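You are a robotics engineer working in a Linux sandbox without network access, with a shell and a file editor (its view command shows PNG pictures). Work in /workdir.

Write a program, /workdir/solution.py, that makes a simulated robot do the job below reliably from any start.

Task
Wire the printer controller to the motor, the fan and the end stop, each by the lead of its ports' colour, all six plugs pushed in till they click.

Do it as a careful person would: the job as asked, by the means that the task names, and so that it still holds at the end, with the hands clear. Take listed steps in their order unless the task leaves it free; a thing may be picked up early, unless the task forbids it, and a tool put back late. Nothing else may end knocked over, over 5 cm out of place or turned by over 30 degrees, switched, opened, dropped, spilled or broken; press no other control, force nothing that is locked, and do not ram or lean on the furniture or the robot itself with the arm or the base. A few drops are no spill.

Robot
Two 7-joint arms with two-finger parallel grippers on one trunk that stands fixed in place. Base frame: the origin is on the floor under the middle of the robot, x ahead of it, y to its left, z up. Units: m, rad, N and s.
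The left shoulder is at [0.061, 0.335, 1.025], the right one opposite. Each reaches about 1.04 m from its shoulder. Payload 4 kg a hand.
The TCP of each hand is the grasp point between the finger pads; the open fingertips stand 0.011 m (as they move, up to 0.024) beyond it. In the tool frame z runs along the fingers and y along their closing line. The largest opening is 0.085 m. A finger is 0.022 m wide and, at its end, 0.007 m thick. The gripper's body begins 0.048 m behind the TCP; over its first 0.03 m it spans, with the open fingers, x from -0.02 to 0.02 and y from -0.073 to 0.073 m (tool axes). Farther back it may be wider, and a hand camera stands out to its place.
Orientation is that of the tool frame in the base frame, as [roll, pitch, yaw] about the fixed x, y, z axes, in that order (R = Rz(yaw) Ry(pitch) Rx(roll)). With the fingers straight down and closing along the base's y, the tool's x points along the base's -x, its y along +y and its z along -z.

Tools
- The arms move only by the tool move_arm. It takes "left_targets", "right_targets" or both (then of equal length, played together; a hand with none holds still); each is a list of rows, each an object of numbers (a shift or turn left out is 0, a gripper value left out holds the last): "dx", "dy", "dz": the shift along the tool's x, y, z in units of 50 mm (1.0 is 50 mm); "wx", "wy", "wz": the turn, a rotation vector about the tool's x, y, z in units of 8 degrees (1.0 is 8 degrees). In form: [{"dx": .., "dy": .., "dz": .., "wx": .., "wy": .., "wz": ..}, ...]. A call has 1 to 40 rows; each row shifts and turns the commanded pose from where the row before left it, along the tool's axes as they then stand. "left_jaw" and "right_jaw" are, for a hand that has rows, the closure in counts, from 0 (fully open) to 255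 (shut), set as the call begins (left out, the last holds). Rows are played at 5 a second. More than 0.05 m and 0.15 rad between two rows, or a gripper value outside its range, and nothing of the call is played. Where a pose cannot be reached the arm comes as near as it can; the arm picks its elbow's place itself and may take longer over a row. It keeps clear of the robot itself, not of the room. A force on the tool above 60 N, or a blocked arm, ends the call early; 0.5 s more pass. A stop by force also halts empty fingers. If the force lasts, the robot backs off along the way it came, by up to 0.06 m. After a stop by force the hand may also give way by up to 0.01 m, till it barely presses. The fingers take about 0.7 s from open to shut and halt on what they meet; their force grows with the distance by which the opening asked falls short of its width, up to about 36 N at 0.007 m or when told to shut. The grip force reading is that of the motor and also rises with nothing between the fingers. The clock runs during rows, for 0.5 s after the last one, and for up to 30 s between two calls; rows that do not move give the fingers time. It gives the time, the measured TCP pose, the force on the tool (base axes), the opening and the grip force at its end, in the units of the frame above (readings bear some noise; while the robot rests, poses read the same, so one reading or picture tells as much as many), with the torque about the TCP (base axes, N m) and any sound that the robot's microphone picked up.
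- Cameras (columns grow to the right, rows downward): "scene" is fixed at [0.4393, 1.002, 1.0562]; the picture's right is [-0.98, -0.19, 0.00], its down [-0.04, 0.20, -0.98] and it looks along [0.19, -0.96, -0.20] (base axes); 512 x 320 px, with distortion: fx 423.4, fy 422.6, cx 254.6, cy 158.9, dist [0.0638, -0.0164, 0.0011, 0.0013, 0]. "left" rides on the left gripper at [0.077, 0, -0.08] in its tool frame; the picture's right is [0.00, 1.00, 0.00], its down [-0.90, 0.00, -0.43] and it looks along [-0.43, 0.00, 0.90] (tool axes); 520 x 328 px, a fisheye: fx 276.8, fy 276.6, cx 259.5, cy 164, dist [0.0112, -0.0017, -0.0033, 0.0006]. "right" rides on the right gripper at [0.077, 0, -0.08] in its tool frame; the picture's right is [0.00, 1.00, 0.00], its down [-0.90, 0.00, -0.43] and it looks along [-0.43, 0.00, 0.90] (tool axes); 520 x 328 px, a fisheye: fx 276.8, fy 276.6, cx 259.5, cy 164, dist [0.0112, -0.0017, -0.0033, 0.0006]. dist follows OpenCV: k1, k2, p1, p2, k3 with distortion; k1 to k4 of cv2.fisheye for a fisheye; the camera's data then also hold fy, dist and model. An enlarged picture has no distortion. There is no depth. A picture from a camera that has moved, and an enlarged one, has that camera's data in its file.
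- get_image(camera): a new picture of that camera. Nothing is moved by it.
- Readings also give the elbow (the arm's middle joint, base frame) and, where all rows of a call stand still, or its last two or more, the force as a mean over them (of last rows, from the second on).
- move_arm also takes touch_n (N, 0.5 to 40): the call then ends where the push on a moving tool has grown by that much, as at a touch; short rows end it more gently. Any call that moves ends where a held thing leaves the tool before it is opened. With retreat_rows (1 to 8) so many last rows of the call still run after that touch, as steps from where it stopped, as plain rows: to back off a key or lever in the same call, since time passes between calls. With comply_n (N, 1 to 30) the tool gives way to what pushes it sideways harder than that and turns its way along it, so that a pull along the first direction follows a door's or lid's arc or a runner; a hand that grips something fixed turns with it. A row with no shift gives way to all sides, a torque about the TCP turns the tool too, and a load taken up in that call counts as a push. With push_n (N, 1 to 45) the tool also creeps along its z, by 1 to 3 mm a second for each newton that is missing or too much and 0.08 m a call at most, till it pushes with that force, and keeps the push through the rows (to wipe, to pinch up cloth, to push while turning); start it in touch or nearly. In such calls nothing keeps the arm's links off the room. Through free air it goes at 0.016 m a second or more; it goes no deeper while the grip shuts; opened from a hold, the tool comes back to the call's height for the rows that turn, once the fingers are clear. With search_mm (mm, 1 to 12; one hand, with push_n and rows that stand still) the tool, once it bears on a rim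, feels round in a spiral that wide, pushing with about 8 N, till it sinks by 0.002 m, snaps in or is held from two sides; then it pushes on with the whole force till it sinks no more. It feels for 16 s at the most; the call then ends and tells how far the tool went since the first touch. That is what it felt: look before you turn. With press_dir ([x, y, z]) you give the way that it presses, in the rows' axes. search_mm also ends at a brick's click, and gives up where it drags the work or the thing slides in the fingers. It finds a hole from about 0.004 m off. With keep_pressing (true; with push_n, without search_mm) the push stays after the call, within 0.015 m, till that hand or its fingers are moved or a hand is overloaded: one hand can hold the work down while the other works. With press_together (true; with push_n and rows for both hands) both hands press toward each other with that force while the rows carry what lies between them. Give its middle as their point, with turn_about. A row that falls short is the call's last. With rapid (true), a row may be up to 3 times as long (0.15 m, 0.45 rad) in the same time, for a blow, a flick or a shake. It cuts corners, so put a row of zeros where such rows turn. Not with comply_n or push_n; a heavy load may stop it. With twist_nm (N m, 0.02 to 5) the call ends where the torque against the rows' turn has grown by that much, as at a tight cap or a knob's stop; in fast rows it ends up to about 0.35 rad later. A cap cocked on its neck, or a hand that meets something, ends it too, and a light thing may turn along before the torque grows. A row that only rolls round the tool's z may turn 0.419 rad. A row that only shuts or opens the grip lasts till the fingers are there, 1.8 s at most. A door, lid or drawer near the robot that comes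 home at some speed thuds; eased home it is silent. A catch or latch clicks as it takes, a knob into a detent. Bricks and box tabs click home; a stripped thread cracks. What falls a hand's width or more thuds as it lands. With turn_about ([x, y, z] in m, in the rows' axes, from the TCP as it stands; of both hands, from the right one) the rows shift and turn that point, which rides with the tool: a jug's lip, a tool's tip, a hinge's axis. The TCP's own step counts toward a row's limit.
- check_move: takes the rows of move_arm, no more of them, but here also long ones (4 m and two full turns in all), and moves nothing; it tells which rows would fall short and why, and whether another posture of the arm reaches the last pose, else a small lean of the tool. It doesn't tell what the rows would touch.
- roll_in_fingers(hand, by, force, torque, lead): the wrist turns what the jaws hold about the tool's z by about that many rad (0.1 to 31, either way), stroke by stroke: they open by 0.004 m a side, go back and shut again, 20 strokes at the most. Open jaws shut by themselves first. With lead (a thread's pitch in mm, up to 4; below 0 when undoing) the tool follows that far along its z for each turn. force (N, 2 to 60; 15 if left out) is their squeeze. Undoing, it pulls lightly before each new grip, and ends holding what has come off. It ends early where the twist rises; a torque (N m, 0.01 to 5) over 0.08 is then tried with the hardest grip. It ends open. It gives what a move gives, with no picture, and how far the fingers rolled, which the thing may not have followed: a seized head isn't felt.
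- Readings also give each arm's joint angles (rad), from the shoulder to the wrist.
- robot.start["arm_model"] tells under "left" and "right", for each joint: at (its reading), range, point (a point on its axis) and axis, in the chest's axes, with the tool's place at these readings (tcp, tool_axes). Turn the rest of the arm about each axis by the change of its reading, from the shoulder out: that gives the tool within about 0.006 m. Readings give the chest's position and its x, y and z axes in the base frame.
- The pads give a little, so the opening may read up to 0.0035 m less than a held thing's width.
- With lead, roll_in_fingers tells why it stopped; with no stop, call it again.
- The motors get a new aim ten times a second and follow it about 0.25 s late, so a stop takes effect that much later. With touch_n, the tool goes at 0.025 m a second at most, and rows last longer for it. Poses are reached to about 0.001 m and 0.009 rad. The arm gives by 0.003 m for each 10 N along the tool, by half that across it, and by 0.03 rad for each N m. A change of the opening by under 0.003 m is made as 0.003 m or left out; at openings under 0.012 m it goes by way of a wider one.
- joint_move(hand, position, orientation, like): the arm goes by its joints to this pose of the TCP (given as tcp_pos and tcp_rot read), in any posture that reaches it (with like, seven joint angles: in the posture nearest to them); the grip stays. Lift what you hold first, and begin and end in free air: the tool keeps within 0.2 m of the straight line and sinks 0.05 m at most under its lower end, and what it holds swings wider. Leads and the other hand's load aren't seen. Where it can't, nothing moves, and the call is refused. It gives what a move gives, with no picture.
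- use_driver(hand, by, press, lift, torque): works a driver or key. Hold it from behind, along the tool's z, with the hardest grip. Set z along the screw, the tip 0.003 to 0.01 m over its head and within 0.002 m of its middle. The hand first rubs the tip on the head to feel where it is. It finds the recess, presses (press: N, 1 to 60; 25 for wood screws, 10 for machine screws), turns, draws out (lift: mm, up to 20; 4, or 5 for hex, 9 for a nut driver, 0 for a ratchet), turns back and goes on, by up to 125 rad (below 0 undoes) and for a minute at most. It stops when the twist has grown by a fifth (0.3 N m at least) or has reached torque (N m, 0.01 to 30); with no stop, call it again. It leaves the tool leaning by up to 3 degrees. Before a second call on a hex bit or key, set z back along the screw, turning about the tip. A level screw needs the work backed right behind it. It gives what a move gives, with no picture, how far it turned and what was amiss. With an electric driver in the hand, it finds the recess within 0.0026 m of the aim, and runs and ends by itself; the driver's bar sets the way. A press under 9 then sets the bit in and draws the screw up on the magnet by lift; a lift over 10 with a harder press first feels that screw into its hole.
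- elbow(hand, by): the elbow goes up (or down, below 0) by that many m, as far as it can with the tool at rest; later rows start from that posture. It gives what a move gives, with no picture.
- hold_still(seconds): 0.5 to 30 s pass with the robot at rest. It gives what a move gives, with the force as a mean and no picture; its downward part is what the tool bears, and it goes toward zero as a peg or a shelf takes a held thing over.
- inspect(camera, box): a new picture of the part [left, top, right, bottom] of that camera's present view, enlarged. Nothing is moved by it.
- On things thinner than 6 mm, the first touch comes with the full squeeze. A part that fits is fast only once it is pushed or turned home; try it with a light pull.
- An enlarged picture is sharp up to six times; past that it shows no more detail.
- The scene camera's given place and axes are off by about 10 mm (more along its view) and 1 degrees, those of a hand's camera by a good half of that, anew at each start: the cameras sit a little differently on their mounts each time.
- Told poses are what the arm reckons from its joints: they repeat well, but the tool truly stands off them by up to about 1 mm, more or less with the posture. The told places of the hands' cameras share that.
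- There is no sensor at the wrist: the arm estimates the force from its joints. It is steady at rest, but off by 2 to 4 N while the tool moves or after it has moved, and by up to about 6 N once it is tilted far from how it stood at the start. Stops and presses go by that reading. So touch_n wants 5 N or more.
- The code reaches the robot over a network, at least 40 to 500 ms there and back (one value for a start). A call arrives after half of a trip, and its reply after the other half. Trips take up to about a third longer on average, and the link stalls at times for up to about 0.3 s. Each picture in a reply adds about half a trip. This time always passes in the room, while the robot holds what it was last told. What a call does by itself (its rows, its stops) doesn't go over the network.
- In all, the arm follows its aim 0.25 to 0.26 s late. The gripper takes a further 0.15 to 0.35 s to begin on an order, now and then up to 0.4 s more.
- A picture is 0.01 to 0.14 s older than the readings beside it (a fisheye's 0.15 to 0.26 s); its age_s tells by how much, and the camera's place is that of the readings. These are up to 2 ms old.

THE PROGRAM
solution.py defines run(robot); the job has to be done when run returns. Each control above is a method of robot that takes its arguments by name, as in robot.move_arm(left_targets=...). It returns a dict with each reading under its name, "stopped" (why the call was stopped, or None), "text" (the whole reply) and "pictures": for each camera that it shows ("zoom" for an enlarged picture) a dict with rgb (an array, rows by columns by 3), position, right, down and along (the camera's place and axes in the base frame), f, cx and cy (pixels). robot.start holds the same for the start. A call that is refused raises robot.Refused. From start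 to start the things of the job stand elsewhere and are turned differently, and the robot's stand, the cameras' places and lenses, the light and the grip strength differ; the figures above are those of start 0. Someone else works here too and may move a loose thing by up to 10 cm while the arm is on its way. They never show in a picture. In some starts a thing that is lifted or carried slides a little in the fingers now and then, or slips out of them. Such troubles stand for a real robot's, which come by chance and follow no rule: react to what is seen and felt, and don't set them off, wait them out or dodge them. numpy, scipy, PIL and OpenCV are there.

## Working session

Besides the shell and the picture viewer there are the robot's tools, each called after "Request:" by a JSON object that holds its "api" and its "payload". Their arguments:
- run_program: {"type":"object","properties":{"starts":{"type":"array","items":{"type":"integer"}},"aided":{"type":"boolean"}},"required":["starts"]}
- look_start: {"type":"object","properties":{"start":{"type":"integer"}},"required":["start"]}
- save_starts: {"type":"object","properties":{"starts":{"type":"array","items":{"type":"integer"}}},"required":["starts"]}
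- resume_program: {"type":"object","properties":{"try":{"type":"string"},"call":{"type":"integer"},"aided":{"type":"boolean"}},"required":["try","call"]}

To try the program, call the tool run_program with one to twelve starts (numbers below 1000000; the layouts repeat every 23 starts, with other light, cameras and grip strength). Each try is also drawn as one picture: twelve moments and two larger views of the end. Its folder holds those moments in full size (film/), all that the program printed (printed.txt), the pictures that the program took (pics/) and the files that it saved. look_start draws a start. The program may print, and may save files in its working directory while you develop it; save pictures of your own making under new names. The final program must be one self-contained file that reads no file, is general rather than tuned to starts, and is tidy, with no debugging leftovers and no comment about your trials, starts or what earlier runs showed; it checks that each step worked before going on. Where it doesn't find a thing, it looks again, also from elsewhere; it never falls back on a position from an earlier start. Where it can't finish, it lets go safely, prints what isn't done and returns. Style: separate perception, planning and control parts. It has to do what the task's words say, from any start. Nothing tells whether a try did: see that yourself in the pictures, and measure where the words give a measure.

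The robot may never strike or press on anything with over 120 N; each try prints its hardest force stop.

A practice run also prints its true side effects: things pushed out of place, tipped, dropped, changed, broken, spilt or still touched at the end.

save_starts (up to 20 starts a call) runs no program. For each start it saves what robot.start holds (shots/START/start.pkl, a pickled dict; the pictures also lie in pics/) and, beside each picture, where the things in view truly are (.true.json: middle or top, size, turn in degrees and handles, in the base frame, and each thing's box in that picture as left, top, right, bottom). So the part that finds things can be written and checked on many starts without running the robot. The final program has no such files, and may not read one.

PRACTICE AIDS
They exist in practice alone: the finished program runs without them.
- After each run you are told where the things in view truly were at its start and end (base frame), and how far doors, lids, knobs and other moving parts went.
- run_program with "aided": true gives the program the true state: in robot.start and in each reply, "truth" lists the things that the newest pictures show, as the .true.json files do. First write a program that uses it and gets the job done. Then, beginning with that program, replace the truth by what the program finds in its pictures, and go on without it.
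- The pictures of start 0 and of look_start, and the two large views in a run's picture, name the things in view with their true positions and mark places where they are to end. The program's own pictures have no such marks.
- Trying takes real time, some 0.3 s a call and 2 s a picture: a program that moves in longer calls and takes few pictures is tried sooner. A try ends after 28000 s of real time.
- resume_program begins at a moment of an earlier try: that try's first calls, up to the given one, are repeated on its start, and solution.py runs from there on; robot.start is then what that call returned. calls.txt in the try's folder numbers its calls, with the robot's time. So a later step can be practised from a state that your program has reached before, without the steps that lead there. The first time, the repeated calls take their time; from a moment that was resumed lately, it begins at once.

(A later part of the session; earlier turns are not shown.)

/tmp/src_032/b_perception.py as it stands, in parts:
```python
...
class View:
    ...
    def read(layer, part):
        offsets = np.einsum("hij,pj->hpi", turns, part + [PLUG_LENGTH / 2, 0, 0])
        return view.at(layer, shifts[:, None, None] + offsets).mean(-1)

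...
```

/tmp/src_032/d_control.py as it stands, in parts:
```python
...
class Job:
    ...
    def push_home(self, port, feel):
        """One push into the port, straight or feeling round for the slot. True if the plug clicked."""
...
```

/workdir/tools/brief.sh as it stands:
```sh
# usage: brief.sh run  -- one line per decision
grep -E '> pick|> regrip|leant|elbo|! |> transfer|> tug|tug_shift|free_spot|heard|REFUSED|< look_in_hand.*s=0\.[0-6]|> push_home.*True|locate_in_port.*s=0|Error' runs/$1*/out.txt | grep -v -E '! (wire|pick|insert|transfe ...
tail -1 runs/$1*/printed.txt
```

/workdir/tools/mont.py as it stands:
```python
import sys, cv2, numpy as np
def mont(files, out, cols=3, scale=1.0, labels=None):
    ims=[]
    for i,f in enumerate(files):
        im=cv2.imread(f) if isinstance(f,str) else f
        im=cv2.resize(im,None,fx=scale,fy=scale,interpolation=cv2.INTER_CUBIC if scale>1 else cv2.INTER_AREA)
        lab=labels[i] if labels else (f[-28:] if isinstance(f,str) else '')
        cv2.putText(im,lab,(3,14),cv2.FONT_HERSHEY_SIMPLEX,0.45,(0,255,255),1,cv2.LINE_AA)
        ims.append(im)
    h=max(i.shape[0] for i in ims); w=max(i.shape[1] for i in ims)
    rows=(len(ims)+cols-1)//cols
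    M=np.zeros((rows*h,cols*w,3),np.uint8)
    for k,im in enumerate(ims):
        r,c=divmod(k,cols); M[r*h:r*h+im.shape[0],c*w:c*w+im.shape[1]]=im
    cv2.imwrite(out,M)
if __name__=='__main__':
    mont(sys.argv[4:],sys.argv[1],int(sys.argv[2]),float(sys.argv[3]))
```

Request:
{"api": "run_program", "payload": {"starts": [2001,2002,2003,2004,2005,2006,2007,2008,2009,2010,2011,2012]}}

```text
start 2001: the program ran to its end; ended at 472 s after 230 calls; force stops 0; side effects: none; picture: runs/033_start2001/film.png
truly, at the start (base frame, m): blue lead middle [0.669, 0.384, 0.743]; blue plug middle [0.731, 0.472, 0.745], turned -63.0 degrees; blue plug middle [0.776, 0.382, 0.745], turned -63.0 degrees; red lead middle [0.615, 0.229, 0.743]; red plug middle [0.708, 0.281, 0.745], turned -89.0 degrees; red plug middle [0.71, 0.181, 0.745], turned -89.0 degrees; yellow lead middle [0.475, 0.201, 0.74]; yellow plug middle [0.578, 0.238, 0.746], turned -101.0 degrees; yellow plug middle [0.558, 0.129, 0.745], turned -101.0 degrees; two way terminal block middle [0.558, -0.2, 0.75], turned -82.0 degrees; red stepper driver middle [0.638, -0.05, 0.751], turned -94.0 degrees; purple stepper driver middle [0.638, -0.105, 0.751], turned -78.0 degrees; four way terminal block middle [0.558, -0.26, 0.75], turned -96.0 degrees; purple stepper driver middle [0.698, -0.05, 0.751], turned -99.0 degrees; purple stepper driver middle [0.698, -0.105, 0.751], turned -84.0 degrees; finned heat sink middle [0.558, -0.335, 0.748], turned -85.0 degrees
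truly, at the end (base frame, m): blue lead middle [0.644, 0.385, 0.757]; blue plug middle [0.736, 0.44, 0.774], turned -90.0 degrees; blue plug middle [0.736, 0.33, 0.774], turned -90.0 degrees; red lead middle [0.646, 0.21, 0.757]; red plug middle [0.736, 0.28, 0.774], turned -90.0 degrees; red plug middle [0.736, 0.14, 0.774], turned -90.0 degrees; yellow lead middle [0.647, 0.147, 0.758]; yellow plug middle [0.736, 0.23, 0.774], turned -90.0 degrees; yellow plug middle [0.736, 0.065, 0.773], turned -90.0 degrees; red stepper driver middle [0.638, -0.05, 0.751], turned -94.0 degrees; finned heat sink middle [0.558, -0.335, 0.748], turned -85.0 degrees; four way terminal block middle [0.558, -0.26, 0.75], turned -96.0 degrees; purple stepper driver middle [0.698, -0.05, 0.751], turned -99.0 degrees
Done: all six plugs clicked and are seen to be home.

start 2002: the program ran to its end; ended at 488 s after 232 calls; force stops 0; side effects: none; picture: runs/033_start2002/film.png
truly, at the start (base frame, m): blue lead middle [0.558, 0.13, 0.744]; blue plug middle [0.507, 0.225, 0.745], turned 1.0 degrees; blue plug middle [0.607, 0.225, 0.746], turned 1.0 degrees; red lead middle [0.609, 0.199, 0.743]; red plug middle [0.544, 0.283, 0.745], turned 10.0 degrees; red plug middle [0.642, 0.3, 0.745], turned 10.0 degrees; yellow lead middle [0.834, 0.221, 0.743]; yellow plug middle [0.748, 0.29, 0.745], turned 21.0 degrees; yellow plug middle [0.851, 0.329, 0.745], turned 21.0 degrees
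truly, at the end (base frame, m): blue lead middle [0.547, 0.254, 0.771]; blue plug middle [0.46, 0.336, 0.774], turned 1.0 degrees; blue plug middle [0.57, 0.336, 0.774], turned 1.0 degrees; red lead middle [0.68, 0.246, 0.764]; red plug middle [0.62, 0.336, 0.774], turned 0.0 degrees; red plug middle [0.76, 0.336, 0.774], turned -1.0 degrees; yellow lead middle [0.752, 0.247, 0.756]; yellow plug middle [0.67, 0.336, 0.774], turned 0.0 degrees; yellow plug middle [0.835, 0.336, 0.774], turned -1.0 degrees; red stepper driver middle [0.95, 0.238, 0.751], turned -4.0 degrees; purple stepper driver middle [0.95, 0.298, 0.751], turned -9.0 degrees
Done: all six plugs clicked and are seen to be home.

start 2003: the program ran to its end; ended at 482 s after 231 calls; force stops 0; side effects: none; picture: runs/033_start2003/film.png
truly, at the start (base frame, m): blue lead middle [0.622, 0.48, 0.743]; blue plug middle [0.722, 0.517, 0.745], turned -98.0 degrees; blue plug middle [0.709, 0.418, 0.745], turned -97.0 degrees; red lead middle [0.602, 0.312, 0.743]; red plug middle [0.702, 0.35, 0.745], turned -97.0 degrees; red plug middle [0.69, 0.251, 0.745], turned -97.0 degrees; yellow lead middle [0.566, 0.082, 0.743]; yellow plug middle [0.673, 0.107, 0.745], turned -107.0 degrees; yellow plug middle [0.641, 0.002, 0.745], turned -107.0 degrees; red stepper driver middle [0.638, -0.05, 0.751], turned -94.0 degrees; two way terminal block middle [0.558, -0.2, 0.75], turned -82.0 degrees; purple stepper driver middle [0.638, -0.105, 0.751], turned -78.0 degrees; four way terminal block middle [0.558, -0.26, 0.75], turned -96.0 degrees; purple stepper driver middle [0.698, -0.05, 0.751], turned -99.0 degrees; purple stepper driver middle [0.698, -0.105, 0.751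], turned -84.0 degrees
truly, at the end (base frame, m): blue lead middle [0.644, 0.385, 0.757]; blue plug middle [0.736, 0.44, 0.774], turned -90.0 degrees; blue plug middle [0.736, 0.33, 0.774], turned -90.0 degrees; red lead middle [0.646, 0.21, 0.757]; red plug middle [0.736, 0.28, 0.774], turned -90.0 degrees; red plug middle [0.736, 0.14, 0.774], turned -90.0 degrees; yellow lead middle [0.647, 0.147, 0.758]; yellow plug middle [0.736, 0.23, 0.774], turned -90.0 degrees; yellow plug middle [0.736, 0.065, 0.774], turned -90.0 degrees; red stepper driver middle [0.638, -0.05, 0.751], turned -94.0 degrees; finned heat sink middle [0.558, -0.335, 0.748], turned -85.0 degrees; four way terminal block middle [0.558, -0.26, 0.75], turned -96.0 degrees; purple stepper driver middle [0.698, -0.05, 0.751], turned -99.0 degrees
Done: all six plugs clicked and are seen to be home.

start 2004: the program ran to its end; ended at 481 s after 219 calls; force stops 0; side effects: none; picture: runs/033_start2004/film.png
truly, at the start (base frame, m): blue lead middle [0.403, 0.186, 0.744]; blue plug middle [0.403, 0.293, 0.745], turned -29.0 degrees; blue plug middle [0.492, 0.245, 0.746], turned -27.0 degrees; red lead middle [0.494, 0.214, 0.743]; red plug middle [0.487, 0.32, 0.745], turned -24.0 degrees; red plug middle [0.578, 0.279, 0.745], turned -24.0 degrees; yellow lead middle [0.697, 0.143, 0.743]; yellow plug middle [0.651, 0.243, 0.745], turned -5.0 degrees; yellow plug middle [0.76, 0.233, 0.745], turned -5.0 degrees
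truly, at the end (base frame, m): blue lead middle [0.545, 0.253, 0.768]; blue plug middle [0.46, 0.336, 0.774], turned 1.0 degrees; blue plug middle [0.57, 0.336, 0.774], turned 0.0 degrees; red lead middle [0.678, 0.248, 0.761]; red plug middle [0.62, 0.336, 0.774], turned 0.0 degrees; red plug middle [0.76, 0.336, 0.774], turned 0.0 degrees; yellow lead middle [0.752, 0.247, 0.757]; yellow plug middle [0.67, 0.336, 0.774], turned 0.0 degrees; yellow plug middle [0.835, 0.336, 0.774], turned -1.0 degrees; red stepper driver middle [0.95, 0.238, 0.751], turned -4.0 degrees; purple stepper driver middle [0.95, 0.298, 0.751], turned -9.0 degrees
Done: all six plugs clicked and are seen to be home.

start 2005: the program ran to its end; ended at 542 s after 252 calls; force stops 0; side effects: none; picture: runs/033_start2005/film.png
truly, at the start (base frame, m): blue lead middle [0.567, 0.452, 0.743]; blue plug middle [0.673, 0.446, 0.745], turned -121.0 degrees; blue plug middle [0.622, 0.361, 0.745], turned -121.0 degrees; red lead middle [0.586, 0.278, 0.744]; red plug middle [0.683, 0.323, 0.745], turned -93.0 degrees; red plug middle [0.677, 0.223, 0.746], turned -93.0 degrees; yellow lead middle [0.638, 0.172, 0.743]; yellow plug middle [0.682, 0.273, 0.745], turned -54.0 degrees; yellow plug middle [0.747, 0.184, 0.745], turned -54.0 degrees; red stepper driver middle [0.638, -0.05, 0.751], turned -94.0 degrees; two way terminal block middle [0.558, -0.2, 0.75], turned -82.0 degrees; purple stepper driver middle [0.638, -0.105, 0.751], turned -78.0 degrees; four way terminal block middle [0.558, -0.26, 0.75], turned -96.0 degrees; purple stepper driver middle [0.698, -0.05, 0.751], turned -99.0 degrees
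truly, at the end (base frame, m): blue lead middle [0.645, 0.385, 0.755]; blue plug middle [0.737, 0.44, 0.774], turned -90.0 degrees; blue plug middle [0.736, 0.33, 0.773], turned -90.0 degrees; red lead middle [0.646, 0.21, 0.757]; red plug middle [0.737, 0.28, 0.774], turned -90.0 degrees; red plug middle [0.736, 0.14, 0.774], turned -90.0 degrees; yellow lead middle [0.647, 0.147, 0.757]; yellow plug middle [0.737, 0.23, 0.774], turned -90.0 degrees; yellow plug middle [0.736, 0.065, 0.774], turned -90.0 degrees; red stepper driver middle [0.638, -0.05, 0.751], turned -94.0 degrees; finned heat sink middle [0.558, -0.335, 0.748], turned -85.0 degrees; four way terminal block middle [0.558, -0.26, 0.75], turned -96.0 degrees; purple stepper driver middle [0.698, -0.05, 0.751], turned -99.0 degrees
Setback: the yellow plug did not stay between the fingers.
Done: all six plugs clicked and are seen to be home.

start 2006: the program ran to its end; ended at 602 s after 267 calls; force stops 0; side effects: none; picture: runs/033_start2006/film.png
truly, at the start (base frame, m): blue lead middle [0.441, 0.176, 0.743]; blue plug middle [0.415, 0.28, 0.745], turned -14.0 degrees; blue plug middle [0.512, 0.256, 0.745], turned -14.0 degrees; red lead middle [0.62, 0.114, 0.743]; red plug middle [0.594, 0.218, 0.745], turned -14.0 degrees; red plug middle [0.691, 0.193, 0.745], turned -14.0 degrees; yellow lead middle [0.692, 0.066, 0.744]; yellow plug middle [0.626, 0.162, 0.745], turned 8.0 degrees; yellow plug middle [0.735, 0.158, 0.745], turned 11.0 degrees
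truly, at the end (base frame, m): blue lead middle [0.515, 0.144, 0.758]; blue plug middle [0.46, 0.236, 0.774], turned 0.0 degrees; blue plug middle [0.57, 0.236, 0.774], turned 0.0 degrees; red lead middle [0.691, 0.146, 0.757]; red plug middle [0.62, 0.236, 0.774], turned 0.0 degrees; red plug middle [0.76, 0.236, 0.774], turned 0.0 degrees; yellow lead middle [0.752, 0.147, 0.759]; yellow plug middle [0.67, 0.236, 0.775], turned 0.0 degrees; yellow plug middle [0.835, 0.236, 0.774], turned -1.0 degrees
Done: all six plugs clicked and are seen to be home.

start 2007: the program ran to its end; ended at 481 s after 226 calls; force stops 0; side effects: none; picture: runs/033_start2007/film.png
truly, at the start (base frame, m): blue lead middle [0.491, 0.263, 0.742]; blue plug middle [0.561, 0.344, 0.745], turned -69.0 degrees; blue plug middle [0.597, 0.25, 0.746], turned -69.0 degrees; red lead middle [0.622, 0.231, 0.743]; red plug middle [0.702, 0.263, 0.745], turned -78.0 degrees; red plug middle [0.722, 0.165, 0.745], turned -79.0 degrees; yellow lead middle [0.62, 0.076, 0.743]; yellow plug middle [0.716, 0.13, 0.745], turned -91.0 degrees; yellow plug middle [0.714, 0.02, 0.745], turned -91.0 degrees; two way terminal block middle [0.558, -0.2, 0.75], turned -82.0 degrees; red stepper driver middle [0.638, -0.05, 0.751], turned -94.0 degrees; purple stepper driver middle [0.638, -0.105, 0.751], turned -78.0 degrees; four way terminal block middle [0.558, -0.26, 0.75], turned -96.0 degrees; purple stepper driver middle [0.698, -0.05, 0.751], turned -99.0 degrees; purple stepper driver middle [0.698, -0.105, 0.751], turned -84.0 degrees; finned heat sink middle [0.558, -0.335, 0.748], turned -85.0 degrees
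truly, at the end (base frame, m): blue lead middle [0.645, 0.385, 0.758]; blue plug middle [0.737, 0.44, 0.774], turned -90.0 degrees; blue plug middle [0.737, 0.33, 0.774], turned -90.0 degrees; red lead middle [0.653, 0.236, 0.758]; red plug middle [0.736, 0.28, 0.774], turned -89.0 degrees; red plug middle [0.737, 0.14, 0.774], turned -90.0 degrees; yellow lead middle [0.647, 0.147, 0.757]; yellow plug middle [0.737, 0.229, 0.774], turned -90.0 degrees; yellow plug middle [0.736, 0.065, 0.774], turned -90.0 degrees; red stepper driver middle [0.638, -0.05, 0.751], turned -94.0 degrees; finned heat sink middle [0.558, -0.335, 0.748], turned -85.0 degrees; four way terminal block middle [0.558, -0.26, 0.75], turned -96.0 degrees; purple stepper driver middle [0.698, -0.05, 0.751], turned -99.0 degrees; two way terminal block middle [0.558, -0.2, 0.75], turned -82.0 degrees
Done: all six plugs clicked and are seen to be home.

start 2008: the program ran to its end; ended at 503 s after 225 calls; force stops 0; side effects: none; picture: runs/033_start2008/film.png
truly, at the start (base frame, m): blue lead middle [0.6, 0.398, 0.743]; blue plug middle [0.664, 0.468, 0.745], turned -60.0 degrees; blue plug middle [0.715, 0.381, 0.745], turned -60.0 degrees; red lead middle [0.55, 0.304, 0.743]; red plug middle [0.646, 0.352, 0.745], turned -91.0 degrees; red plug middle [0.644, 0.252, 0.745], turned -91.0 degrees; yellow lead middle [0.57, 0.007, 0.743]; yellow plug middle [0.619, 0.105, 0.745], turned -57.0 degrees; yellow plug middle [0.68, 0.013, 0.745], turned -57.0 degrees; two way terminal block middle [0.558, -0.2, 0.75], turned -82.0 degrees; red stepper driver middle [0.638, -0.05, 0.751], turned -94.0 degrees; purple stepper driver middle [0.638, -0.105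, 0.751], turned -78.0 degrees; four way terminal block middle [0.558, -0.26, 0.75], turned -96.0 degrees; purple stepper driver middle [0.698, -0.05, 0.751], turned -99.0 degrees; purple stepper driver middle [0.698, -0.105, 0.751], turned -84.0 degrees
truly, at the end (base frame, m): blue lead middle [0.648, 0.405, 0.757]; blue plug middle [0.737, 0.44, 0.774], turned -90.0 degrees; blue plug middle [0.736, 0.33, 0.774], turned -90.0 degrees; red lead middle [0.646, 0.21, 0.757]; red plug middle [0.736, 0.28, 0.774], turned -90.0 degrees; red plug middle [0.736, 0.14, 0.774], turned -90.0 degrees; yellow lead middle [0.647, 0.147, 0.758]; yellow plug middle [0.736, 0.229, 0.774], turned -90.0 degrees; yellow plug middle [0.736, 0.065, 0.773], turned -90.0 degrees; red stepper driver middle [0.638, -0.05, 0.751], turned -94.0 degrees; finned heat sink middle [0.558, -0.335, 0.748], turned -85.0 degrees; four way terminal block middle [0.558, -0.26, 0.75], turned -96.0 degrees; purple stepper driver middle [0.698, -0.05, 0.751], turned -99.0 degrees
Done: all six plugs clicked and are seen to be home.

start 2009: the program ran to its end; ended at 615 s after 267 calls; force stops 0; side effects: none; picture: runs/033_start2009/film.png
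truly, at the start (base frame, m): blue lead middle [0.614, 0.077, 0.743]; blue plug middle [0.551, 0.163, 0.745], turned 8.0 degrees; blue plug middle [0.65, 0.177, 0.745], turned 8.0 degrees; red lead middle [0.593, 0.154, 0.749]; red plug middle [0.544, 0.249, 0.745], turned -3.0 degrees; red plug middle [0.644, 0.244, 0.746], turned -3.0 degrees; yellow lead middle [0.801, 0.171, 0.743]; yellow plug middle [0.731, 0.255, 0.745], turned 10.0 degrees; yellow plug middle [0.839, 0.274, 0.745], turned 10.0 degrees
truly, at the end (base frame, m): blue lead middle [0.516, 0.194, 0.757]; blue plug middle [0.46, 0.286, 0.774], turned 0.0 degrees; blue plug middle [0.57, 0.286, 0.774], turned 0.0 degrees; red lead middle [0.684, 0.196, 0.763]; red plug middle [0.62, 0.286, 0.774], turned 0.0 degrees; red plug middle [0.76, 0.286, 0.774], turned -1.0 degrees; yellow lead middle [0.753, 0.197, 0.756]; yellow plug middle [0.67, 0.286, 0.774], turned 0.0 degrees; yellow plug middle [0.835, 0.286, 0.773], turned -1.0 degrees; red stepper driver middle [0.95, 0.188, 0.751], turned -4.0 degrees; purple stepper driver middle [0.95, 0.248, 0.751], turned -9.0 degrees
Setback: the blue plug slid too far in the fingers.
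Done: all six plugs clicked and are seen to be home.

start 2010: the program ran to its end; ended at 911 s after 368 calls; force stops 0; side effects: none; picture: runs/033_start2010/film.png
truly, at the start (base frame, m): blue lead middle [0.474, 0.043, 0.743]; blue plug middle [0.399, 0.118, 0.745], turned 17.0 degrees; blue plug middle [0.495, 0.148, 0.745], turned 17.0 degrees; red lead middle [0.551, 0.131, 0.743]; red plug middle [0.51, 0.237, 0.745], turned -15.0 degrees; red plug middle [0.606, 0.212, 0.745], turned -15.0 degrees; yellow lead middle [0.769, 0.09, 0.743]; yellow plug middle [0.744, 0.197, 0.745], turned -17.0 degrees; yellow plug middle [0.849, 0.165, 0.745], turned -17.0 degrees
truly, at the end (base frame, m): blue lead middle [0.515, 0.144, 0.758]; blue plug middle [0.46, 0.236, 0.774], turned 0.0 degrees; blue plug middle [0.57, 0.236, 0.774], turned 0.0 degrees; red lead middle [0.703, 0.147, 0.758]; red plug middle [0.62, 0.236, 0.774], turned 0.0 degrees; red plug middle [0.76, 0.236, 0.774], turned 0.0 degrees; yellow lead middle [0.753, 0.147, 0.757]; yellow plug middle [0.67, 0.236, 0.774], turned 0.0 degrees; yellow plug middle [0.835, 0.236, 0.774], turned 0.0 degrees; red stepper driver middle [0.95, 0.138, 0.751], turned -4.0 degrees
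Setback: the yellow plug slid too far in the fingers.
Setback: the plug did not come out of the fan's red port.
Done: all six plugs clicked and are seen to be home.

start 2011: the program ran to its end; ended at 622 s after 273 calls; force stops 0; side effects: none; picture: runs/033_start2011/film.png
truly, at the start (base frame, m): blue lead middle [0.525, 0.166, 0.743]; blue plug middle [0.448, 0.24, 0.745], turned 18.0 degrees; blue plug middle [0.543, 0.271, 0.745], turned 18.0 degrees; red lead middle [0.606, 0.162, 0.745]; red plug middle [0.595, 0.261, 0.746], turned -27.0 degrees; red plug middle [0.693, 0.235, 0.745], turned -28.0 degrees; yellow lead middle [0.862, 0.149, 0.743]; yellow plug middle [0.765, 0.202, 0.745], turned 31.0 degrees; yellow plug middle [0.859, 0.259, 0.745], turned 31.0 degrees
truly, at the end (base frame, m): blue lead middle [0.515, 0.244, 0.757]; blue plug middle [0.46, 0.336, 0.774], turned 0.0 degrees; blue plug middle [0.57, 0.336, 0.774], turned 0.0 degrees; red lead middle [0.689, 0.246, 0.758]; red plug middle [0.62, 0.336, 0.774], turned 0.0 degrees; red plug middle [0.76, 0.336, 0.774], turned -1.0 degrees; yellow lead middle [0.752, 0.247, 0.756]; yellow plug middle [0.67, 0.336, 0.774], turned 0.0 degrees; yellow plug middle [0.835, 0.336, 0.773], turned -1.0 degrees; red stepper driver middle [0.95, 0.238, 0.751], turned -4.0 degrees; purple stepper driver middle [0.95, 0.298, 0.751], turned -9.0 degrees
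Done: all six plugs clicked and are seen to be home.

start 2012: the program ran to its end; ended at 577 s after 259 calls; force stops 0; side effects: none; picture: runs/033_start2012/film.png
truly, at the start (base frame, m): blue lead middle [0.589, 0.507, 0.743]; blue plug middle [0.694, 0.489, 0.745], turned -128.0 degrees; blue plug middle [0.633, 0.409, 0.745], turned -128.0 degrees; red lead middle [0.624, 0.187, 0.743]; red plug middle [0.683, 0.276, 0.745], turned -62.0 degrees; red plug middle [0.73, 0.187, 0.745], turned -62.0 degrees; yellow lead middle [0.605, 0.055, 0.743]; yellow plug middle [0.702, 0.107, 0.745], turned -92.0 degrees; yellow plug middle [0.699, -0.003, 0.745], turned -92.0 degrees; two way terminal block middle [0.558, -0.2, 0.75], turned -82.0 degrees; red stepper driver middle [0.638, -0.05, 0.751], turned -94.0 degrees; purple stepper driver middle [0.638, -0.105, 0.751], turned -78.0 degrees; four way terminal block middle [0.558, -0.26, 0.75], turned -96.0 degrees
truly, at the end (base frame, m): blue lead middle [0.644, 0.385, 0.757]; blue plug middle [0.737, 0.44, 0.774], turned -90.0 degrees; blue plug middle [0.737, 0.33, 0.774], turned -90.0 degrees; red lead middle [0.646, 0.21, 0.757]; red plug middle [0.736, 0.28, 0.774], turned -90.0 degrees; red plug middle [0.736, 0.14, 0.774], turned -90.0 degrees; yellow lead middle [0.647, 0.147, 0.758]; yellow plug middle [0.736, 0.229, 0.774], turned -90.0 degrees; yellow plug middle [0.736, 0.065, 0.774], turned -90.0 degrees; red stepper driver middle [0.638, -0.05, 0.751], turned -94.0 degrees; finned heat sink middle [0.558, -0.335, 0.748], turned -85.0 degrees; four way terminal block middle [0.558, -0.26, 0.75], turned -96.0 degrees; purple stepper driver middle [0.698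, -0.05, 0.751], turned -99.0 degrees
Done: all six plugs clicked and are seen to be home.
```

```bash
cd /workdir; sh tools/brief.sh 033_start2010 190 | grep -v -E 'elbo' | tail -50; grep -n "did not come out" runs/033_start2010/out.txt | head
```

```text
> pick( (yellow <[852.94 176.8  72.7]> s=0.92) (back 16.5 lean 0 roll -17 gap 2.5 h 0) cost 3.81 stretch 0.710
> regrip( )
= free_spot() -> <[698.21 188.08  89.7]> 0.3s
= free_spot() -> <[678.3 208.17  89.7]> 0.6s
#69 t163 T21 <[670.3 226.7 795.5] [-179.9 13.5 -90.6]> F [-0.4, -11.2, 1.2] o 15.5 heard: snap
> transfer( controller/yellow end stop/yellow )
#79 t190 T40 <[661.1 203.1 788.1] [-145.2 9.8 -83.6]> F [1.4, 2.0, -0.7] o 18.9 heard: pop
! check_hold Setback('the yellow plug slid too far in the fingers')
= free_spot() -> <[648.3 208.32  89.7]> 0.3s
= free_spot() -> <[648.3 208.32  89.7]> 0.5s
> pick( (yellow <[655.39 208.48  103.8]> s=0.96) (back 16.5 lean 12 roll 0 gap 5.0 h 1) cost 0.00 stretch 0.650
< look_in_hand (yellow <[-16.73 0.12 25.96] [180. -11.8 180. ]> s=0.55)
#129 t321 T21 <[669.8 227.2 797.1] [-179.9 10.8 -90.9]> F [1.1, -13.2, -0.8] o 15.5 heard: snap stops so far: 3
> transfer( controller/yellow end stop/yellow )
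#139 t347 T40 <[661.8 202.3 787.9] [-145. 9.7 -83.4]> F [-0.1, 1.7, -0.3] o 18.9 heard: pop stops so far: 3
< look_in_hand (yellow <[-17.02 -0.3 19.45] [-155.2 -13.4 -179.3]> s=0.67)
#148 t377 move 8 {'push_n': 29, 'press_dir': [-0.98, -0.0, 0.22]} <[828.3 229. 788.2] [-154.9 10. -86. ]> F [-0.4, 0.6, -2.0] o 18.5 heard: snap stops so far: 4 STOP
> pick( (red <[610.04 223.47  75.]> s=0.97) (back 16.5 lean 12 roll 0 gap 5.0 h 1) cost 0.00 stretch 0.562
#176 t439 move 8 {'push_n': 29, 'press_dir': [-0.98, 0.01, 0.19]} <[619.9 228.6 796.6] [179.8 9.8 -91.4]> F [0.1, -29.1, -1.9] o 13.3 heard: snap stops so far: 4
> transfer( controller/red fan/red )
#185 t464 T40 <[610.2 202.9 786.9] [-139.9 9.3 -82.5]> F [0.4, 2.2, -0.1] o 16.6 heard: pop stops so far: 4
< look_in_hand (red <[-16.87 0.27 20.27] [-151.7 -9.3 179.6]> s=0.51)
! draw_out Setback("the plug did not come out of the fan's red port")
! insert Setback("the plug did not come out of the fan's red port")
! transfer Setback("the plug did not come out of the fan's red port")
> pick( (red <[784.62 212.93  71.2]> s=0.97) (back 14.0 lean 18 roll 0 gap 5.0 h 1) cost 0.22 stretch 0.725
#231 t584 move 8 {'push_n': 29, 'press_dir': [-0.96, 0.01, 0.29]} <[619.7 227.7 797.1] [-179.8 15.9 -91.3]> F [-0.7, -28.4, 1.7] o 13.3 heard: snap stops so far: 6
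> transfer( controller/red fan/red )
#240 t609 T40 <[609.6 202.6 786.8] [-139.8 9.3 -82.9]> F [1.0, 1.5, -1.8] o 16.6 heard: pop stops so far: 6
#249 t636 move 8 {'push_n': 29, 'press_dir': [-0.98, 0.01, 0.18]} <[749.6 230.5 786.8] [-140.5 7.3 -85.4]> F [-3.4, -26.4, 0.6] o 16.6 heard: snap stops so far: 6
> pick( (blue <[396.61 130.04  106.2]> s=0.88) (back 16.5 lean 12 roll 0 gap 5.0 h 1) cost 0.00 stretch 0.460
#276 t701 T21 <[460.3 228.9 797.2] [-179.8 6.7 -90.4]> F [-0.9, -17.4, -1.1] o 18.1 heard: snap stops so far: 6
> pick( (blue <[524.7 195.5  91.4]> s=0.99) (back 16.5 lean 12 roll 0 gap 5.0 h 1) cost 0.00 stretch 0.518
#302 t761 T21 <[569.9 227.4 796.5] [-180. 11. -91.]> F [1.0, -14.3, -4.0] o 18.1 heard: snap stops so far: 6
> pick( (red <[610.77 220.33  103.9]> s=0.92) (back 16.5 lean 12 roll 0 gap 5.0 h 1) cost 0.00 stretch 0.605
#329 t823 move 8 {'push_n': 29, 'press_dir': [-0.98, 0.01, 0.2]} <[619.8 228.7 796.6] [180. 10.8 -91.4]> F [0.7, -29.1, 0.5] o 13.3 heard: snap stops so far: 6
> pick( (yellow <[710.08 223.97  94.2]> s=0.99) (back 16.5 lean 12 roll 0 gap 5.0 h 1) cost 0.00 stretch 0.685
#355 t883 T21 <[670. 227.5 796.4] [-179.7 11.2 -90.9]> F [0.1, -12.5, 0.7] o 15.5 heard: snap stops so far: 6
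= locate_in_port(V361 controller/red ) -> (red <[620.76 248.51 774.5 ] [-0. 0.2 89.9]> s=0.97) 0.1s
Done: all six plugs clicked and are seen to be home.
391:       ! draw_out Setback("the plug did not come out of the fan's red port")
392:     ! insert Setback("the plug did not come out of the fan's red port")
393:   ! transfer Setback("the plug did not come out of the fan's red port")
```

```bash
cd /workdir; sed -n 368,420p runs/033_start2010/out.txt | sed -e 's/ q \[[^]]*\] e \[[^]]*\]//' | cut -c1-330; grep -n "#148\|#147\|#149" runs/033_start2010/out.txt | sed -e 's/ q \[[^]]*\] e \[[^]]*\]//' | cut -c1-420
```

```text
       #186 t465 move 3 {'touch_n': 40} <[609.1 203.4 786.8] [-139.9    9.3  -82.5]> F [-0.2, 2.1, -0.8] o 16.6 stops so far: 4
     > insert( fan/red )
       #187 t476 move 11 {'touch_n': 10} <[749.2 174.  787.2] [-139.3    9.6  -82.3]> F [0.7, 2.0, -0.5] o 16.3 stops so far: 4
       > check_hold( fan/red )
         > look_in_hand( [3, 1, 3, 8, 8, 0.3000] )
           #188 inspect [212, 182, 300, 289]
         < look_in_hand Plug(red <[-16.87   0.27  20.27] [-151.7   -9.3  179.6]> s=0.51)
       > push_home( fan/red feel=False)
         #189 t480 move 5 {'touch_n': 12} <[752.2 202.2 789.6] [-151.6    8.2  -86.4]> F [0.9, 1.0, -0.1] o 16.3 stops so far: 4
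         #190 t481 move 4 {'touch_n': 8} <[752.3 208.5 789.3] [-151.4    8.7  -86. ]> F [0.0, 1.6, -1.4] o 16.3 stops so far: 4
         #191 t483 move 4 {'touch_n': 8} <[751.6 213.  789.9] [-151.1    8.1  -86.4]> F [1.5, 2.3, -0.2] o 16.3 stops so far: 4
         #192 t484 move 4 {'touch_n': 8} <[752.4 217.6 790. ] [-151.6    8.3  -86. ]> F [0.6, 2.2, -0.9] o 16.3 stops so far: 4
         #193 t489 move 20 {'touch_n': 21} <[751.5 225.3 789.1] [-151.9    7.5  -87.1]> F [-2.7, -10.8, -1.3] o 16.3 stops so far: 4
         > press_on( fan/red )
           #194 t492 move 8 {'push_n': 29, 'press_dir': [-0.99, 0.01, 0.14]} <[751.4 229.2 789.5] [-152.2    6.5  -88.5]> F [-1.2, -27.7, -2.6] o 16.3 stops so far: 4
           #195 t495 move 8 {'push_n': 36, 'press_dir': [-0.99, 0.03, 0.11]} <[750.8 235.  790.8] [-152.5    5.5  -88.8]> F [-0.2, 0.4, -2.0] o 16.3 stops so far: 5 stopped in row 8 (left hand): the arm was blocked (hand on something outside); the commanded pose is now the measured one
           #196 t498 move 8 {'push_n': 44, 'press_dir': [-1.0, 0.02, 0.1]} <[750.7 236.4 791.5] [-153.1    2.3  -91.3]> F [-1.0, -0.4, -1.2] o 16.3 stops so far: 6 stopped in row 8 (left hand): the arm was blocked (hand on something outside); the commanded pose is now the measured one
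           #197 t500 move 8 {'push_n': 4, 'press_dir': [-1.0, 0.03, 0.03]} <[750.6 236.4 791.5] [-153.2    2.3  -91.4]> F [-0.6, -4.2, -0.8] o 16.3 stops so far: 6
         < press_on False
       < push_home False
       > draw_out( fan/red )
         #198 t505 move 20 {'touch_n': 40} <[751.  235.6 791.1] [-152.9    4.1  -89.8]> F [-2.7, 19.5, 0.1] o 16.3 stops so far: 6
         #199 t509 move 19 {'touch_n': 40} <[749.9 190.2 792. ] [-152.9    0.6  -92.9]> F [0.0, 1.6, -2.9] o 0.0 stops so far: 6 stopped in row 18 (left hand): the held thing left the tool; the commanded pose is now the measured one
       ! draw_out Setback("the plug did not come out of the fan's red port")
     ! insert Setback("the plug did not come out of the fan's red port")
   ! transfer Setback("the plug did not come out of the fan's red port")
   > recover( )
     > let_go( )
       > release( 0.0100 )
         #200 t512 move 6 {'left_jaw': 225} <[749.9 190.3 792.1] [-152.9    0.6  -92.9]> F [-0.1, 1.9, -2.1] o 10.0 stops so far: 6
       #201 t514 move 7  <[731.5 191.2 827.5] [-152.9    0.6  -92.9]> F [0.6, 1.6, -1.5] o 10.0 stops so far: 6
   > check_ports( [controller/red, fan/red] )
     #202 t516 move 9 {'left_jaw': 0} <[621.3 252.5 892.9] [-179.8    0.1  -90.3]> F [-1.1, 0.5, -0.9] o 85.1 stops so far: 6
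     #203 inspect [216, 69, 304, 157]
     = locate_in_port(V203 controller/red ) -> None 0.0s
     #204 t520 move 9 {'left_jaw': 0} <[754.7 248.5 910.2] [-177.3   -0.4  -90.3]> F [0.4, 0.9, -0.4] o 85.1 stops so far: 6
     #205 inspect [215, 69, 303, 157]
     = locate_in_port(V205 fan/red ) -> None 0.0s
   > undone( )
   < undone [controller/blue, controller/red, controller/yellow, motor/blue, fan/red]
   > survey( )
     #206 t523 move 10 {'left_jaw': 0} <[ 725.6  126.8 1019.8] [-171.4   -2.3  -90.3]> F [0.9, 0.5, 0.0] o 85.1 stops so far: 6
     #207 inspect [124, 14, 416, 219]
     = find_plugs() -> [] 0.1s
     = find_plugs() -> [Plug(red <[592.19 195.58 746.11] [  0.   0. 120.]> s=1.00), Plug(red <[786.04 210.51 746.11] [ 0.  0. 70.]> s=1.00)] 0.1s
     = find_plugs() -> [Plug(yellow <[711.36 221.47 746.11] [ 0.  0. 95.]> s=1.00)] 0.1s
     #208 t527 move 11 {'left_jaw': 0} <[ 527.7  117.4 1022. ] [-179.8   -0.2  -90.3]> F [-0.3, 0.3, -2.0] o 85.1 stops so far: 6
     #209 inspect [112, 14, 409, 207]
     = find_plugs() -> [Plug(blue <[394.61 130.35 746.11] [  0.   0. 110.]> s=1.00), Plug(blue <[490.75 158.89 746.11] [  0.   0. 110.]> s=1.00)] 0.1s
     = find_plugs() -> [Plug(red <[594.54 194.52 746.11] [  0.   0. 115.]> s=1.00), Plug(red <[782.11 210.81 746.11] [ 0.  0. 75.]> s=0.89)] 0.1s
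     = find_plugs() -> [Plug(yellow <[711.36 221.97 746.11] [ 0.  0. 95.]> s=1.00)] 0.1s
   < survey [Plug(blue <[394.61 130.35 746.11] [  0.   0. 110.]> s=1.00), Plug(blue <[490.75 158.89 746.11] [  0.   0. 110.]> s=1.00), Plug(red <[592.19 195.58 746.11] [  0.   0. 120.]> s=1.00), Plug(red <[786.04 210.51 746.11] [ 0.  0. 70.]> s=1.00), Plug(yellow <[711.36 221.47 746.11] [ 0.  0. 95.]> s=1.00)]
   = next_plug() -> Plug(red <[786.04 210.51 746.11] [ 0.  0. 70.]> s=1.00) 0.5s
281:         #147 t374 move 20 {'touch_n': 21} <[828.5 225.2 787.9] [-154.6   11.5  -84.8]> F [-1.3, -9.4, -0.8] o 18.5 stops so far: 3
283:           #148 t377 move 8 {'push_n': 29, 'press_dir': [-0.98, -0.0, 0.22]} <[828.3 229.  788.2] [-154.9   10.   -86. ]> F [-0.4, 0.6, -2.0] o 18.5 heard: snap stops so far: 4 stopped in row 8 (left hand): the arm was blocked; the commanded pose is now the measured one
284:           #149 t379 move 8 {'push_n': 4, 'press_dir': [-0.98, 0.0, 0.19]} <[828.3 229.  788.2] [-154.9   10.   -86.2]> F [-1.2, -3.7, -2.0] o 18.5 stops so far: 4
```

View /workdir/runs/033_start2010/film.png

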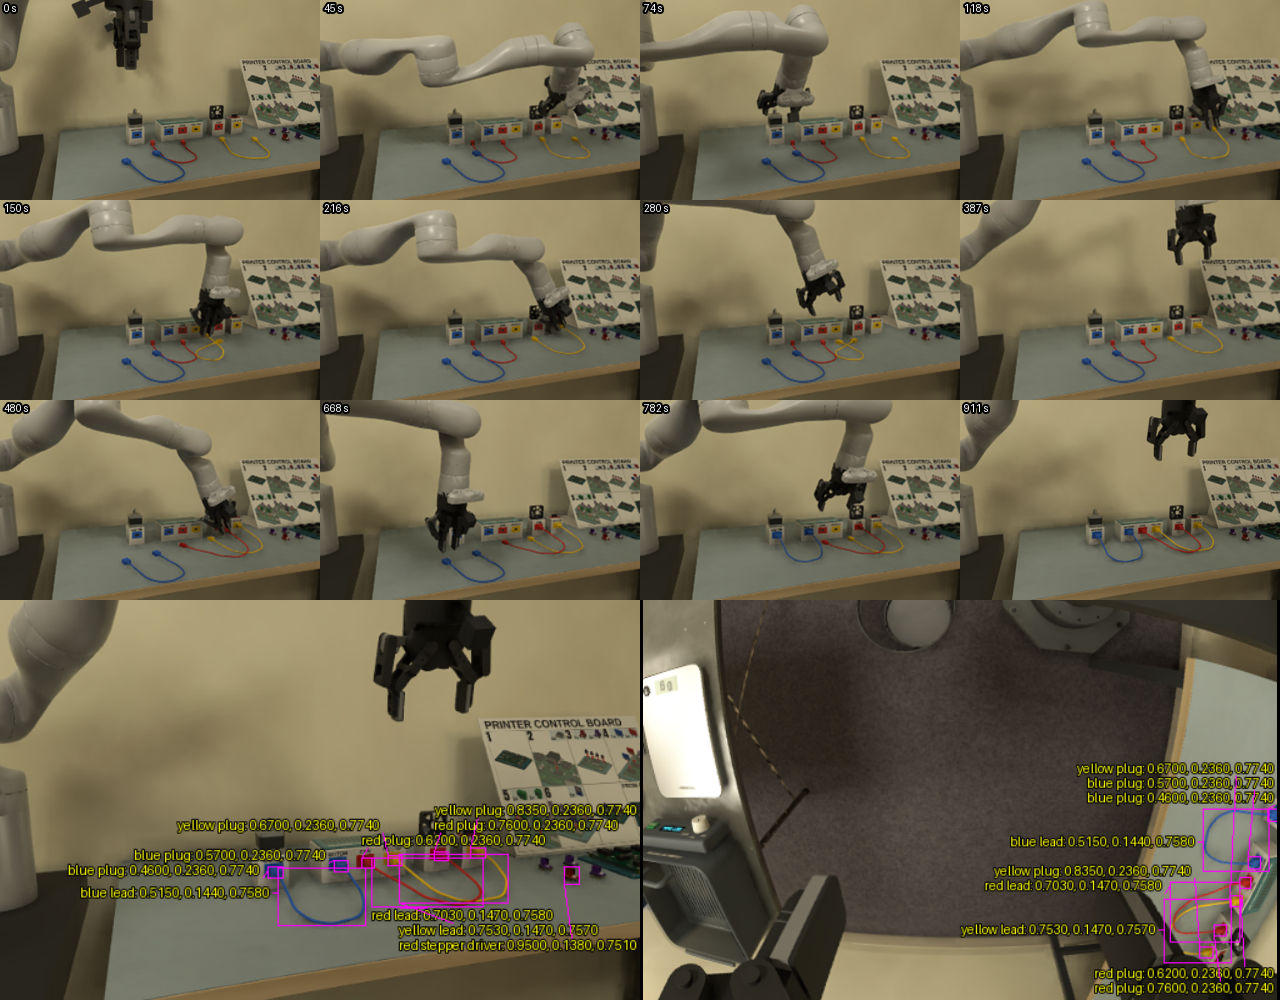

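```bash
cd /workdir; cat tools/presses.py; cat tools/dev.py | head -60; cat > /tmp/st.py <<'E'
import re,glob,sys,numpy as np
rows=[]
for f in sorted(glob.glob('runs/0[23]*_start*/out.txt')):
    L=open(f).read().split('\n')
    for i,l in enumerate(L):
        if '> push_home(' in l:
            # preceding look
            look=next((L[j] for j in range(i,max(i-12,0),-1) if '< look_in_hand' in L[j]),None)
            if not look: continue
            m=re.search(r'\[([^\]]*)\] \[([^\]]*)\]> s=([\d.]+)',look)
            e=[float(x) for x in m.group(2).split()]; s=float(m.group(3))
            roll=(e[0]+360)%360-180
            j=i+1; seq=[]
            while j<len(L) and '< push_home' not in L[j] and '! push_home' not in L[j]: seq.append(L[j]); j+=1
            ok='True' in L[j] if j<len(L) else False
            pr=[]
            for q in seq:
                m=re.search(r"'push_n': (\d+).*?<\[([^\]]*)\].* o ([\d.]+)",q)
                if m and int(m.group(1))>20: pr.append((int(m.group(1)),'snap' in q,'OUT' if 'something outside' in q else 'blk' if 'blocked' in q else ''))
            rows.append((f.split('/')[1],l.strip()[12:],roll,s,ok,pr))
print(len(rows))
ask=[r for r in rows if abs(r[2])>10]
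print('askew',len(ask),'ok',sum(r[4] for r in ask))
for lo,hi in((0,.55),(.55,.65),(.65,.75),(.75,.85),(.85,1.1)):
    a=[r for r in ask if lo<=r[3]<hi]; b=[r for r in rows if abs(r[2])<=10 and lo<=r[3]<hi]
    print(lo,hi,'askew',sum(r[4] for r in a),len(a),'square',sum(r[4] for r in b),len(b))
for r in rows:
    if not r[4] or len(r[5])>1: print(r)
E
python3 /tmp/st.py | cut -c1-200 | tail -70
```

```text
import re,glob,sys
import numpy as np
from scipy.spatial.transform import Rotation as Rot
def g(l):
    m=re.search(r'<\[([^\]]*)\] \[([^\]]*)\]> F \[([^\]]*)\]',l); return list(map(float,m[1].split())),list(map(float,m[2].split())),list(map(float,m[3].split(',')))
for d in sorted(sum([glob.glob(f'runs/{r}*') for r in sys.argv[2:]],[])):
    L=[l.strip() for l in open(d+'/out.txt') if re.search(r'#\d+ t|[<>] press_on',l)]
    for i,l in enumerate(L):
        if l.startswith('> press_on'):
            j=i+1
            while not L[j].startswith('< press_on'): j+=1
            ms=[x for x in L[:i] if x.startswith('#')]
            seq=[ms[-1]]+L[i+1:j]+[L[j+1]]; ea=g(ms[-2])[1]; ax=1 if abs(abs(ea[2])-90)<30 else 0
            R0=Rot.from_euler('xyz',ea,degrees=True)
            yl=[np.degrees((R0.inv()*Rot.from_euler('xyz',g(x)[1],degrees=True)).magnitude()) for x in seq]
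            if max(yl)>float(sys.argv[1]) or len(seq)>5 or abs(g(seq[-1])[2][ax])>6:
                print(d[5:8],d[14:],seq[1].split()[0],l[12:-2][:12].ljust(12),'R' if abs(abs(ea[0])-180)>10 else ' ',' | '.join(f"{g(x)[0][ax]%100:.1f} {g(x)[2][ax]:.0f}N {y:.0f}d"+(' snap' if 'snap' in x else '')+(' pop' if 'pop' in x else '')+(' blk' if 'blocked' in x else '') for x,y in zip(seq,yl)))
import sys, glob, json, pickle, os
sys.path.insert(0,'/workdir/tools')
from mont import mont
exec(''.join(open(f).read() for f in sorted(glob.glob('/workdir/src/*.py'))))
np.set_printoptions(precision=2,suppress=True,linewidth=160)
def overlay(view,plug,reach=0.5e-3,zoom=1):
    im=np.ascontiguousarray(view.rgb[...,::-1].astype(np.uint8))
    pts,edge,n,clear=plug_edges(view,plug.colour,plug.pose,reach)
    for p,e,c in zip(view.project(plug.pose(pts)),edge,clear):
        cv2.circle(im,tuple((e*16).astype(int)),24,(0,255,0) if c else (255,0,255),-1,cv2.LINE_AA,4)
        cv2.circle(im,tuple((p*16).astype(int)),12,(0,0,0),-1,cv2.LINE_AA,4)
    return im
def fmt(pose): 
    v=pose.vector(); return f"{v[:3]*1000} {np.degrees(v[3:])}"
def load(run):
    d=sorted(glob.glob(f'/workdir/runs/{run}*'))[0]; L={}
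    for e in pickle.load(open(d+'/log.pkl','rb')):
        e['view']=View(e['picture'],Pose.from_vector(e['mount'])); e['hand']=Pose.from_vector(e['tcp'])
        if e['row']:
            r=Row({k:Pose.from_vector(v) for k,v in e['row'][0].items()})
            for p,f in zip(r.ports,e['row'][1]): p.filled=f
            e['row']=r
        L[e['call']]=e
    return L
def bgr(view): return np.ascontiguousarray(view.rgb[...,::-1].astype(np.uint8))
def eul(pose): return f"{pose.p*1000} {Rotation.from_matrix(pose.R).as_euler('xyz',degrees=True)}"
def sheet(L,ks,name='a',cols=4,w=400,h=320):
    ims=[]
    for k in ks:
        im=bgr(L[k]['view']) if not isinstance(k,np.ndarray) else k
        s=min(w/im.shape[1],h/im.shape[0]); im=cv2.resize(im,None,fx=s,fy=s,interpolation=cv2.INTER_AREA)
        im=cv2.copyMakeBorder(im,0,h-im.shape[0],0,w-im.shape[1],cv2.BORDER_CONSTANT)
        if not isinstance(k,np.ndarray): cv2.putText(im,str(k),(5,20),0,0.7,(0,0,255),2)
        ims.append(im)
    while len(ims)%cols: ims.append(ims[0]*0)
    cv2.imwrite(f'/workdir/view/{name}.png',np.vstack([np.hstack(ims[i:i+cols]) for i in range(0,len(ims),cols)]))
504
askew 68 ok 60
0 0.55 askew 0 2 square 1 1
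0.55 0.65 askew 0 0 square 3 4
0.65 0.75 askew 5 5 square 6 7
0.75 0.85 askew 15 16 square 1 1
0.85 1.1 askew 40 45 square 422 423
('020_start230', ' end stop/yellow feel=False)', 0.0, 1.0, True, [(29, False, ''), (42, True, '')])
('020_start27', ' end stop/yellow feel=False)', 0.19999999999998863, 0.68, True, [(29, False, ''), (42, True, '')])
('020_start289', ' end stop/yellow feel=False)', 38.099999999999994, 0.53, False, [(29, False, ''), (42, False, 'blk')])
('020_start289', ' fan/red feel=False)', 33.69999999999999, 0.77, True, [(29, False, ''), (42, True, 'OUT')])
('020_start316', ' controller/yellow feel=False)', 10.900000000000006, 1.0, False, [(29, False, ''), (42, False, 'OUT')])
('020_start316', ' controller/yellow feel=False)', 0.0, 1.0, True, [(29, False, ''), (42, True, '')])
('020_start316', ' end stop/yellow feel=False)', 34.80000000000001, 0.81, True, [(29, False, ''), (42, True, 'OUT')])
('020_start38', ' controller/red feel=False)', 0.0, 1.0, False, [(29, False, ''), (42, False, '')])
('020_start45', ' fan/red feel=False)', 33.599999999999994, 0.98, False, [(29, False, ''), (42, False, 'blk')])
('020_start49', ' end stop/yellow feel=False)', 34.30000000000001, 0.84, True, [(29, False, ''), (42, True, 'OUT')])
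('022_start289', ' fan/red feel=False)', 39.19999999999999, 1.0, False, [(29, False, ''), (42, False, 'OUT')])
('022_start316', ' end stop/yellow feel=False)', 33.5, 0.97, True, [(29, False, ''), (42, True, 'OUT')])
('022_start316', ' controller/yellow feel=False)', 0.0, 1.0, True, [(29, False, ''), (42, True, '')])
('022_start353', ' end stop/yellow feel=False)', 32.80000000000001, 0.92, True, [(29, False, 'blk'), (42, True, 'blk')])
('028_start316', ' end stop/yellow feel=False)', 33.30000000000001, 0.76, True, [(29, False, ''), (36, True, 'OUT')])
('028_start401', ' end stop/yellow feel=False)', 32.0, 0.91, True, [(29, False, ''), (36, True, 'OUT')])
('028_start503', ' motor/blue feel=False)', -0.10000000000002274, 1.0, True, [(29, False, ''), (36, True, '')])
('028_start512', ' end stop/yellow feel=False)', -0.10000000000002274, 0.72, False, [(29, False, ''), (36, False, ''), (44, False, 'blk')])
('028_start512', ' end stop/yellow feel=True)', 0.0, 0.71, True, [(29, False, ''), (29, False, ''), (36, False, ''), (44, True, 'blk')])
('028_start520', ' end stop/yellow feel=False)', 0.0, 1.0, True, [(29, False, ''), (36, True, '')])
('028_start522', ' end stop/yellow feel=False)', 33.30000000000001, 0.99, True, [(29, False, ''), (36, True, 'blk')])
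('028_start536', ' motor/blue feel=False)', -0.10000000000002274, 0.6, False, [(29, False, ''), (36, False, ''), (44, False, '')])
('028_start536', ' motor/blue feel=True)', 0.0, 0.64, True, [(29, False, ''), (29, False, ''), (36, True, '')])
('030_start1012', ' end stop/yellow feel=False)', 0.0, 1.0, True, [(29, False, ''), (36, False, ''), (44, True, 'blk')])
('030_start1015', ' end stop/yellow feel=False)', 34.19999999999999, 0.99, True, [(29, False, ''), (36, True, 'blk')])
('030_start1022', ' end stop/yellow feel=False)', 33.400000000000006, 0.99, False, [(29, False, ''), (36, False, 'blk'), (44, False, 'blk')])
('030_start1022', ' controller/yellow feel=False)', 0.09999999999999432, 1.0, True, [(29, False, ''), (36, True, '')])
('030_start1022', ' end stop/yellow feel=False)', 33.69999999999999, 1.0, True, [(29, False, ''), (36, True, 'OUT')])
('030_start1023', ' motor/blue feel=False)', 0.30000000000001137, 1.0, True, [(29, False, ''), (36, True, '')])
('030_start1023', ' controller/blue feel=False)', 0.0, 1.0, True, [(29, False, ''), (36, True, '')])
('032_start1026', ' end stop/yellow feel=False)', 0.09999999999999432, 1.0, True, [(29, False, ''), (36, False, ''), (44, True, 'blk')])
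('032_start1031', ' end stop/yellow feel=False)', 34.0, 0.91, False, [(29, False, ''), (36, False, 'blk'), (44, False, 'blk')])
('033_start2001', ' motor/blue feel=False)', 0.30000000000001137, 0.67, True, [(29, False, ''), (36, True, '')])
('033_start2010', ' end stop/yellow feel=False)', 33.400000000000006, 0.83, False, [(29, False, 'blk'), (36, False, 'blk'), (44, False, 'OUT')])
('033_start2010', ' fan/red feel=False)', 28.30000000000001, 0.51, False, [(29, False, ''), (36, False, 'OUT'), (44, False, 'OUT')])
('033_start2011', ' controller/yellow feel=False)', -0.10000000000002274, 1.0, True, [(29, False, ''), (36, True, '')])
('033_start2011', ' end stop/yellow feel=False)', 32.900000000000006, 0.99, True, [(29, False, ''), (36, True, 'OUT')])
```

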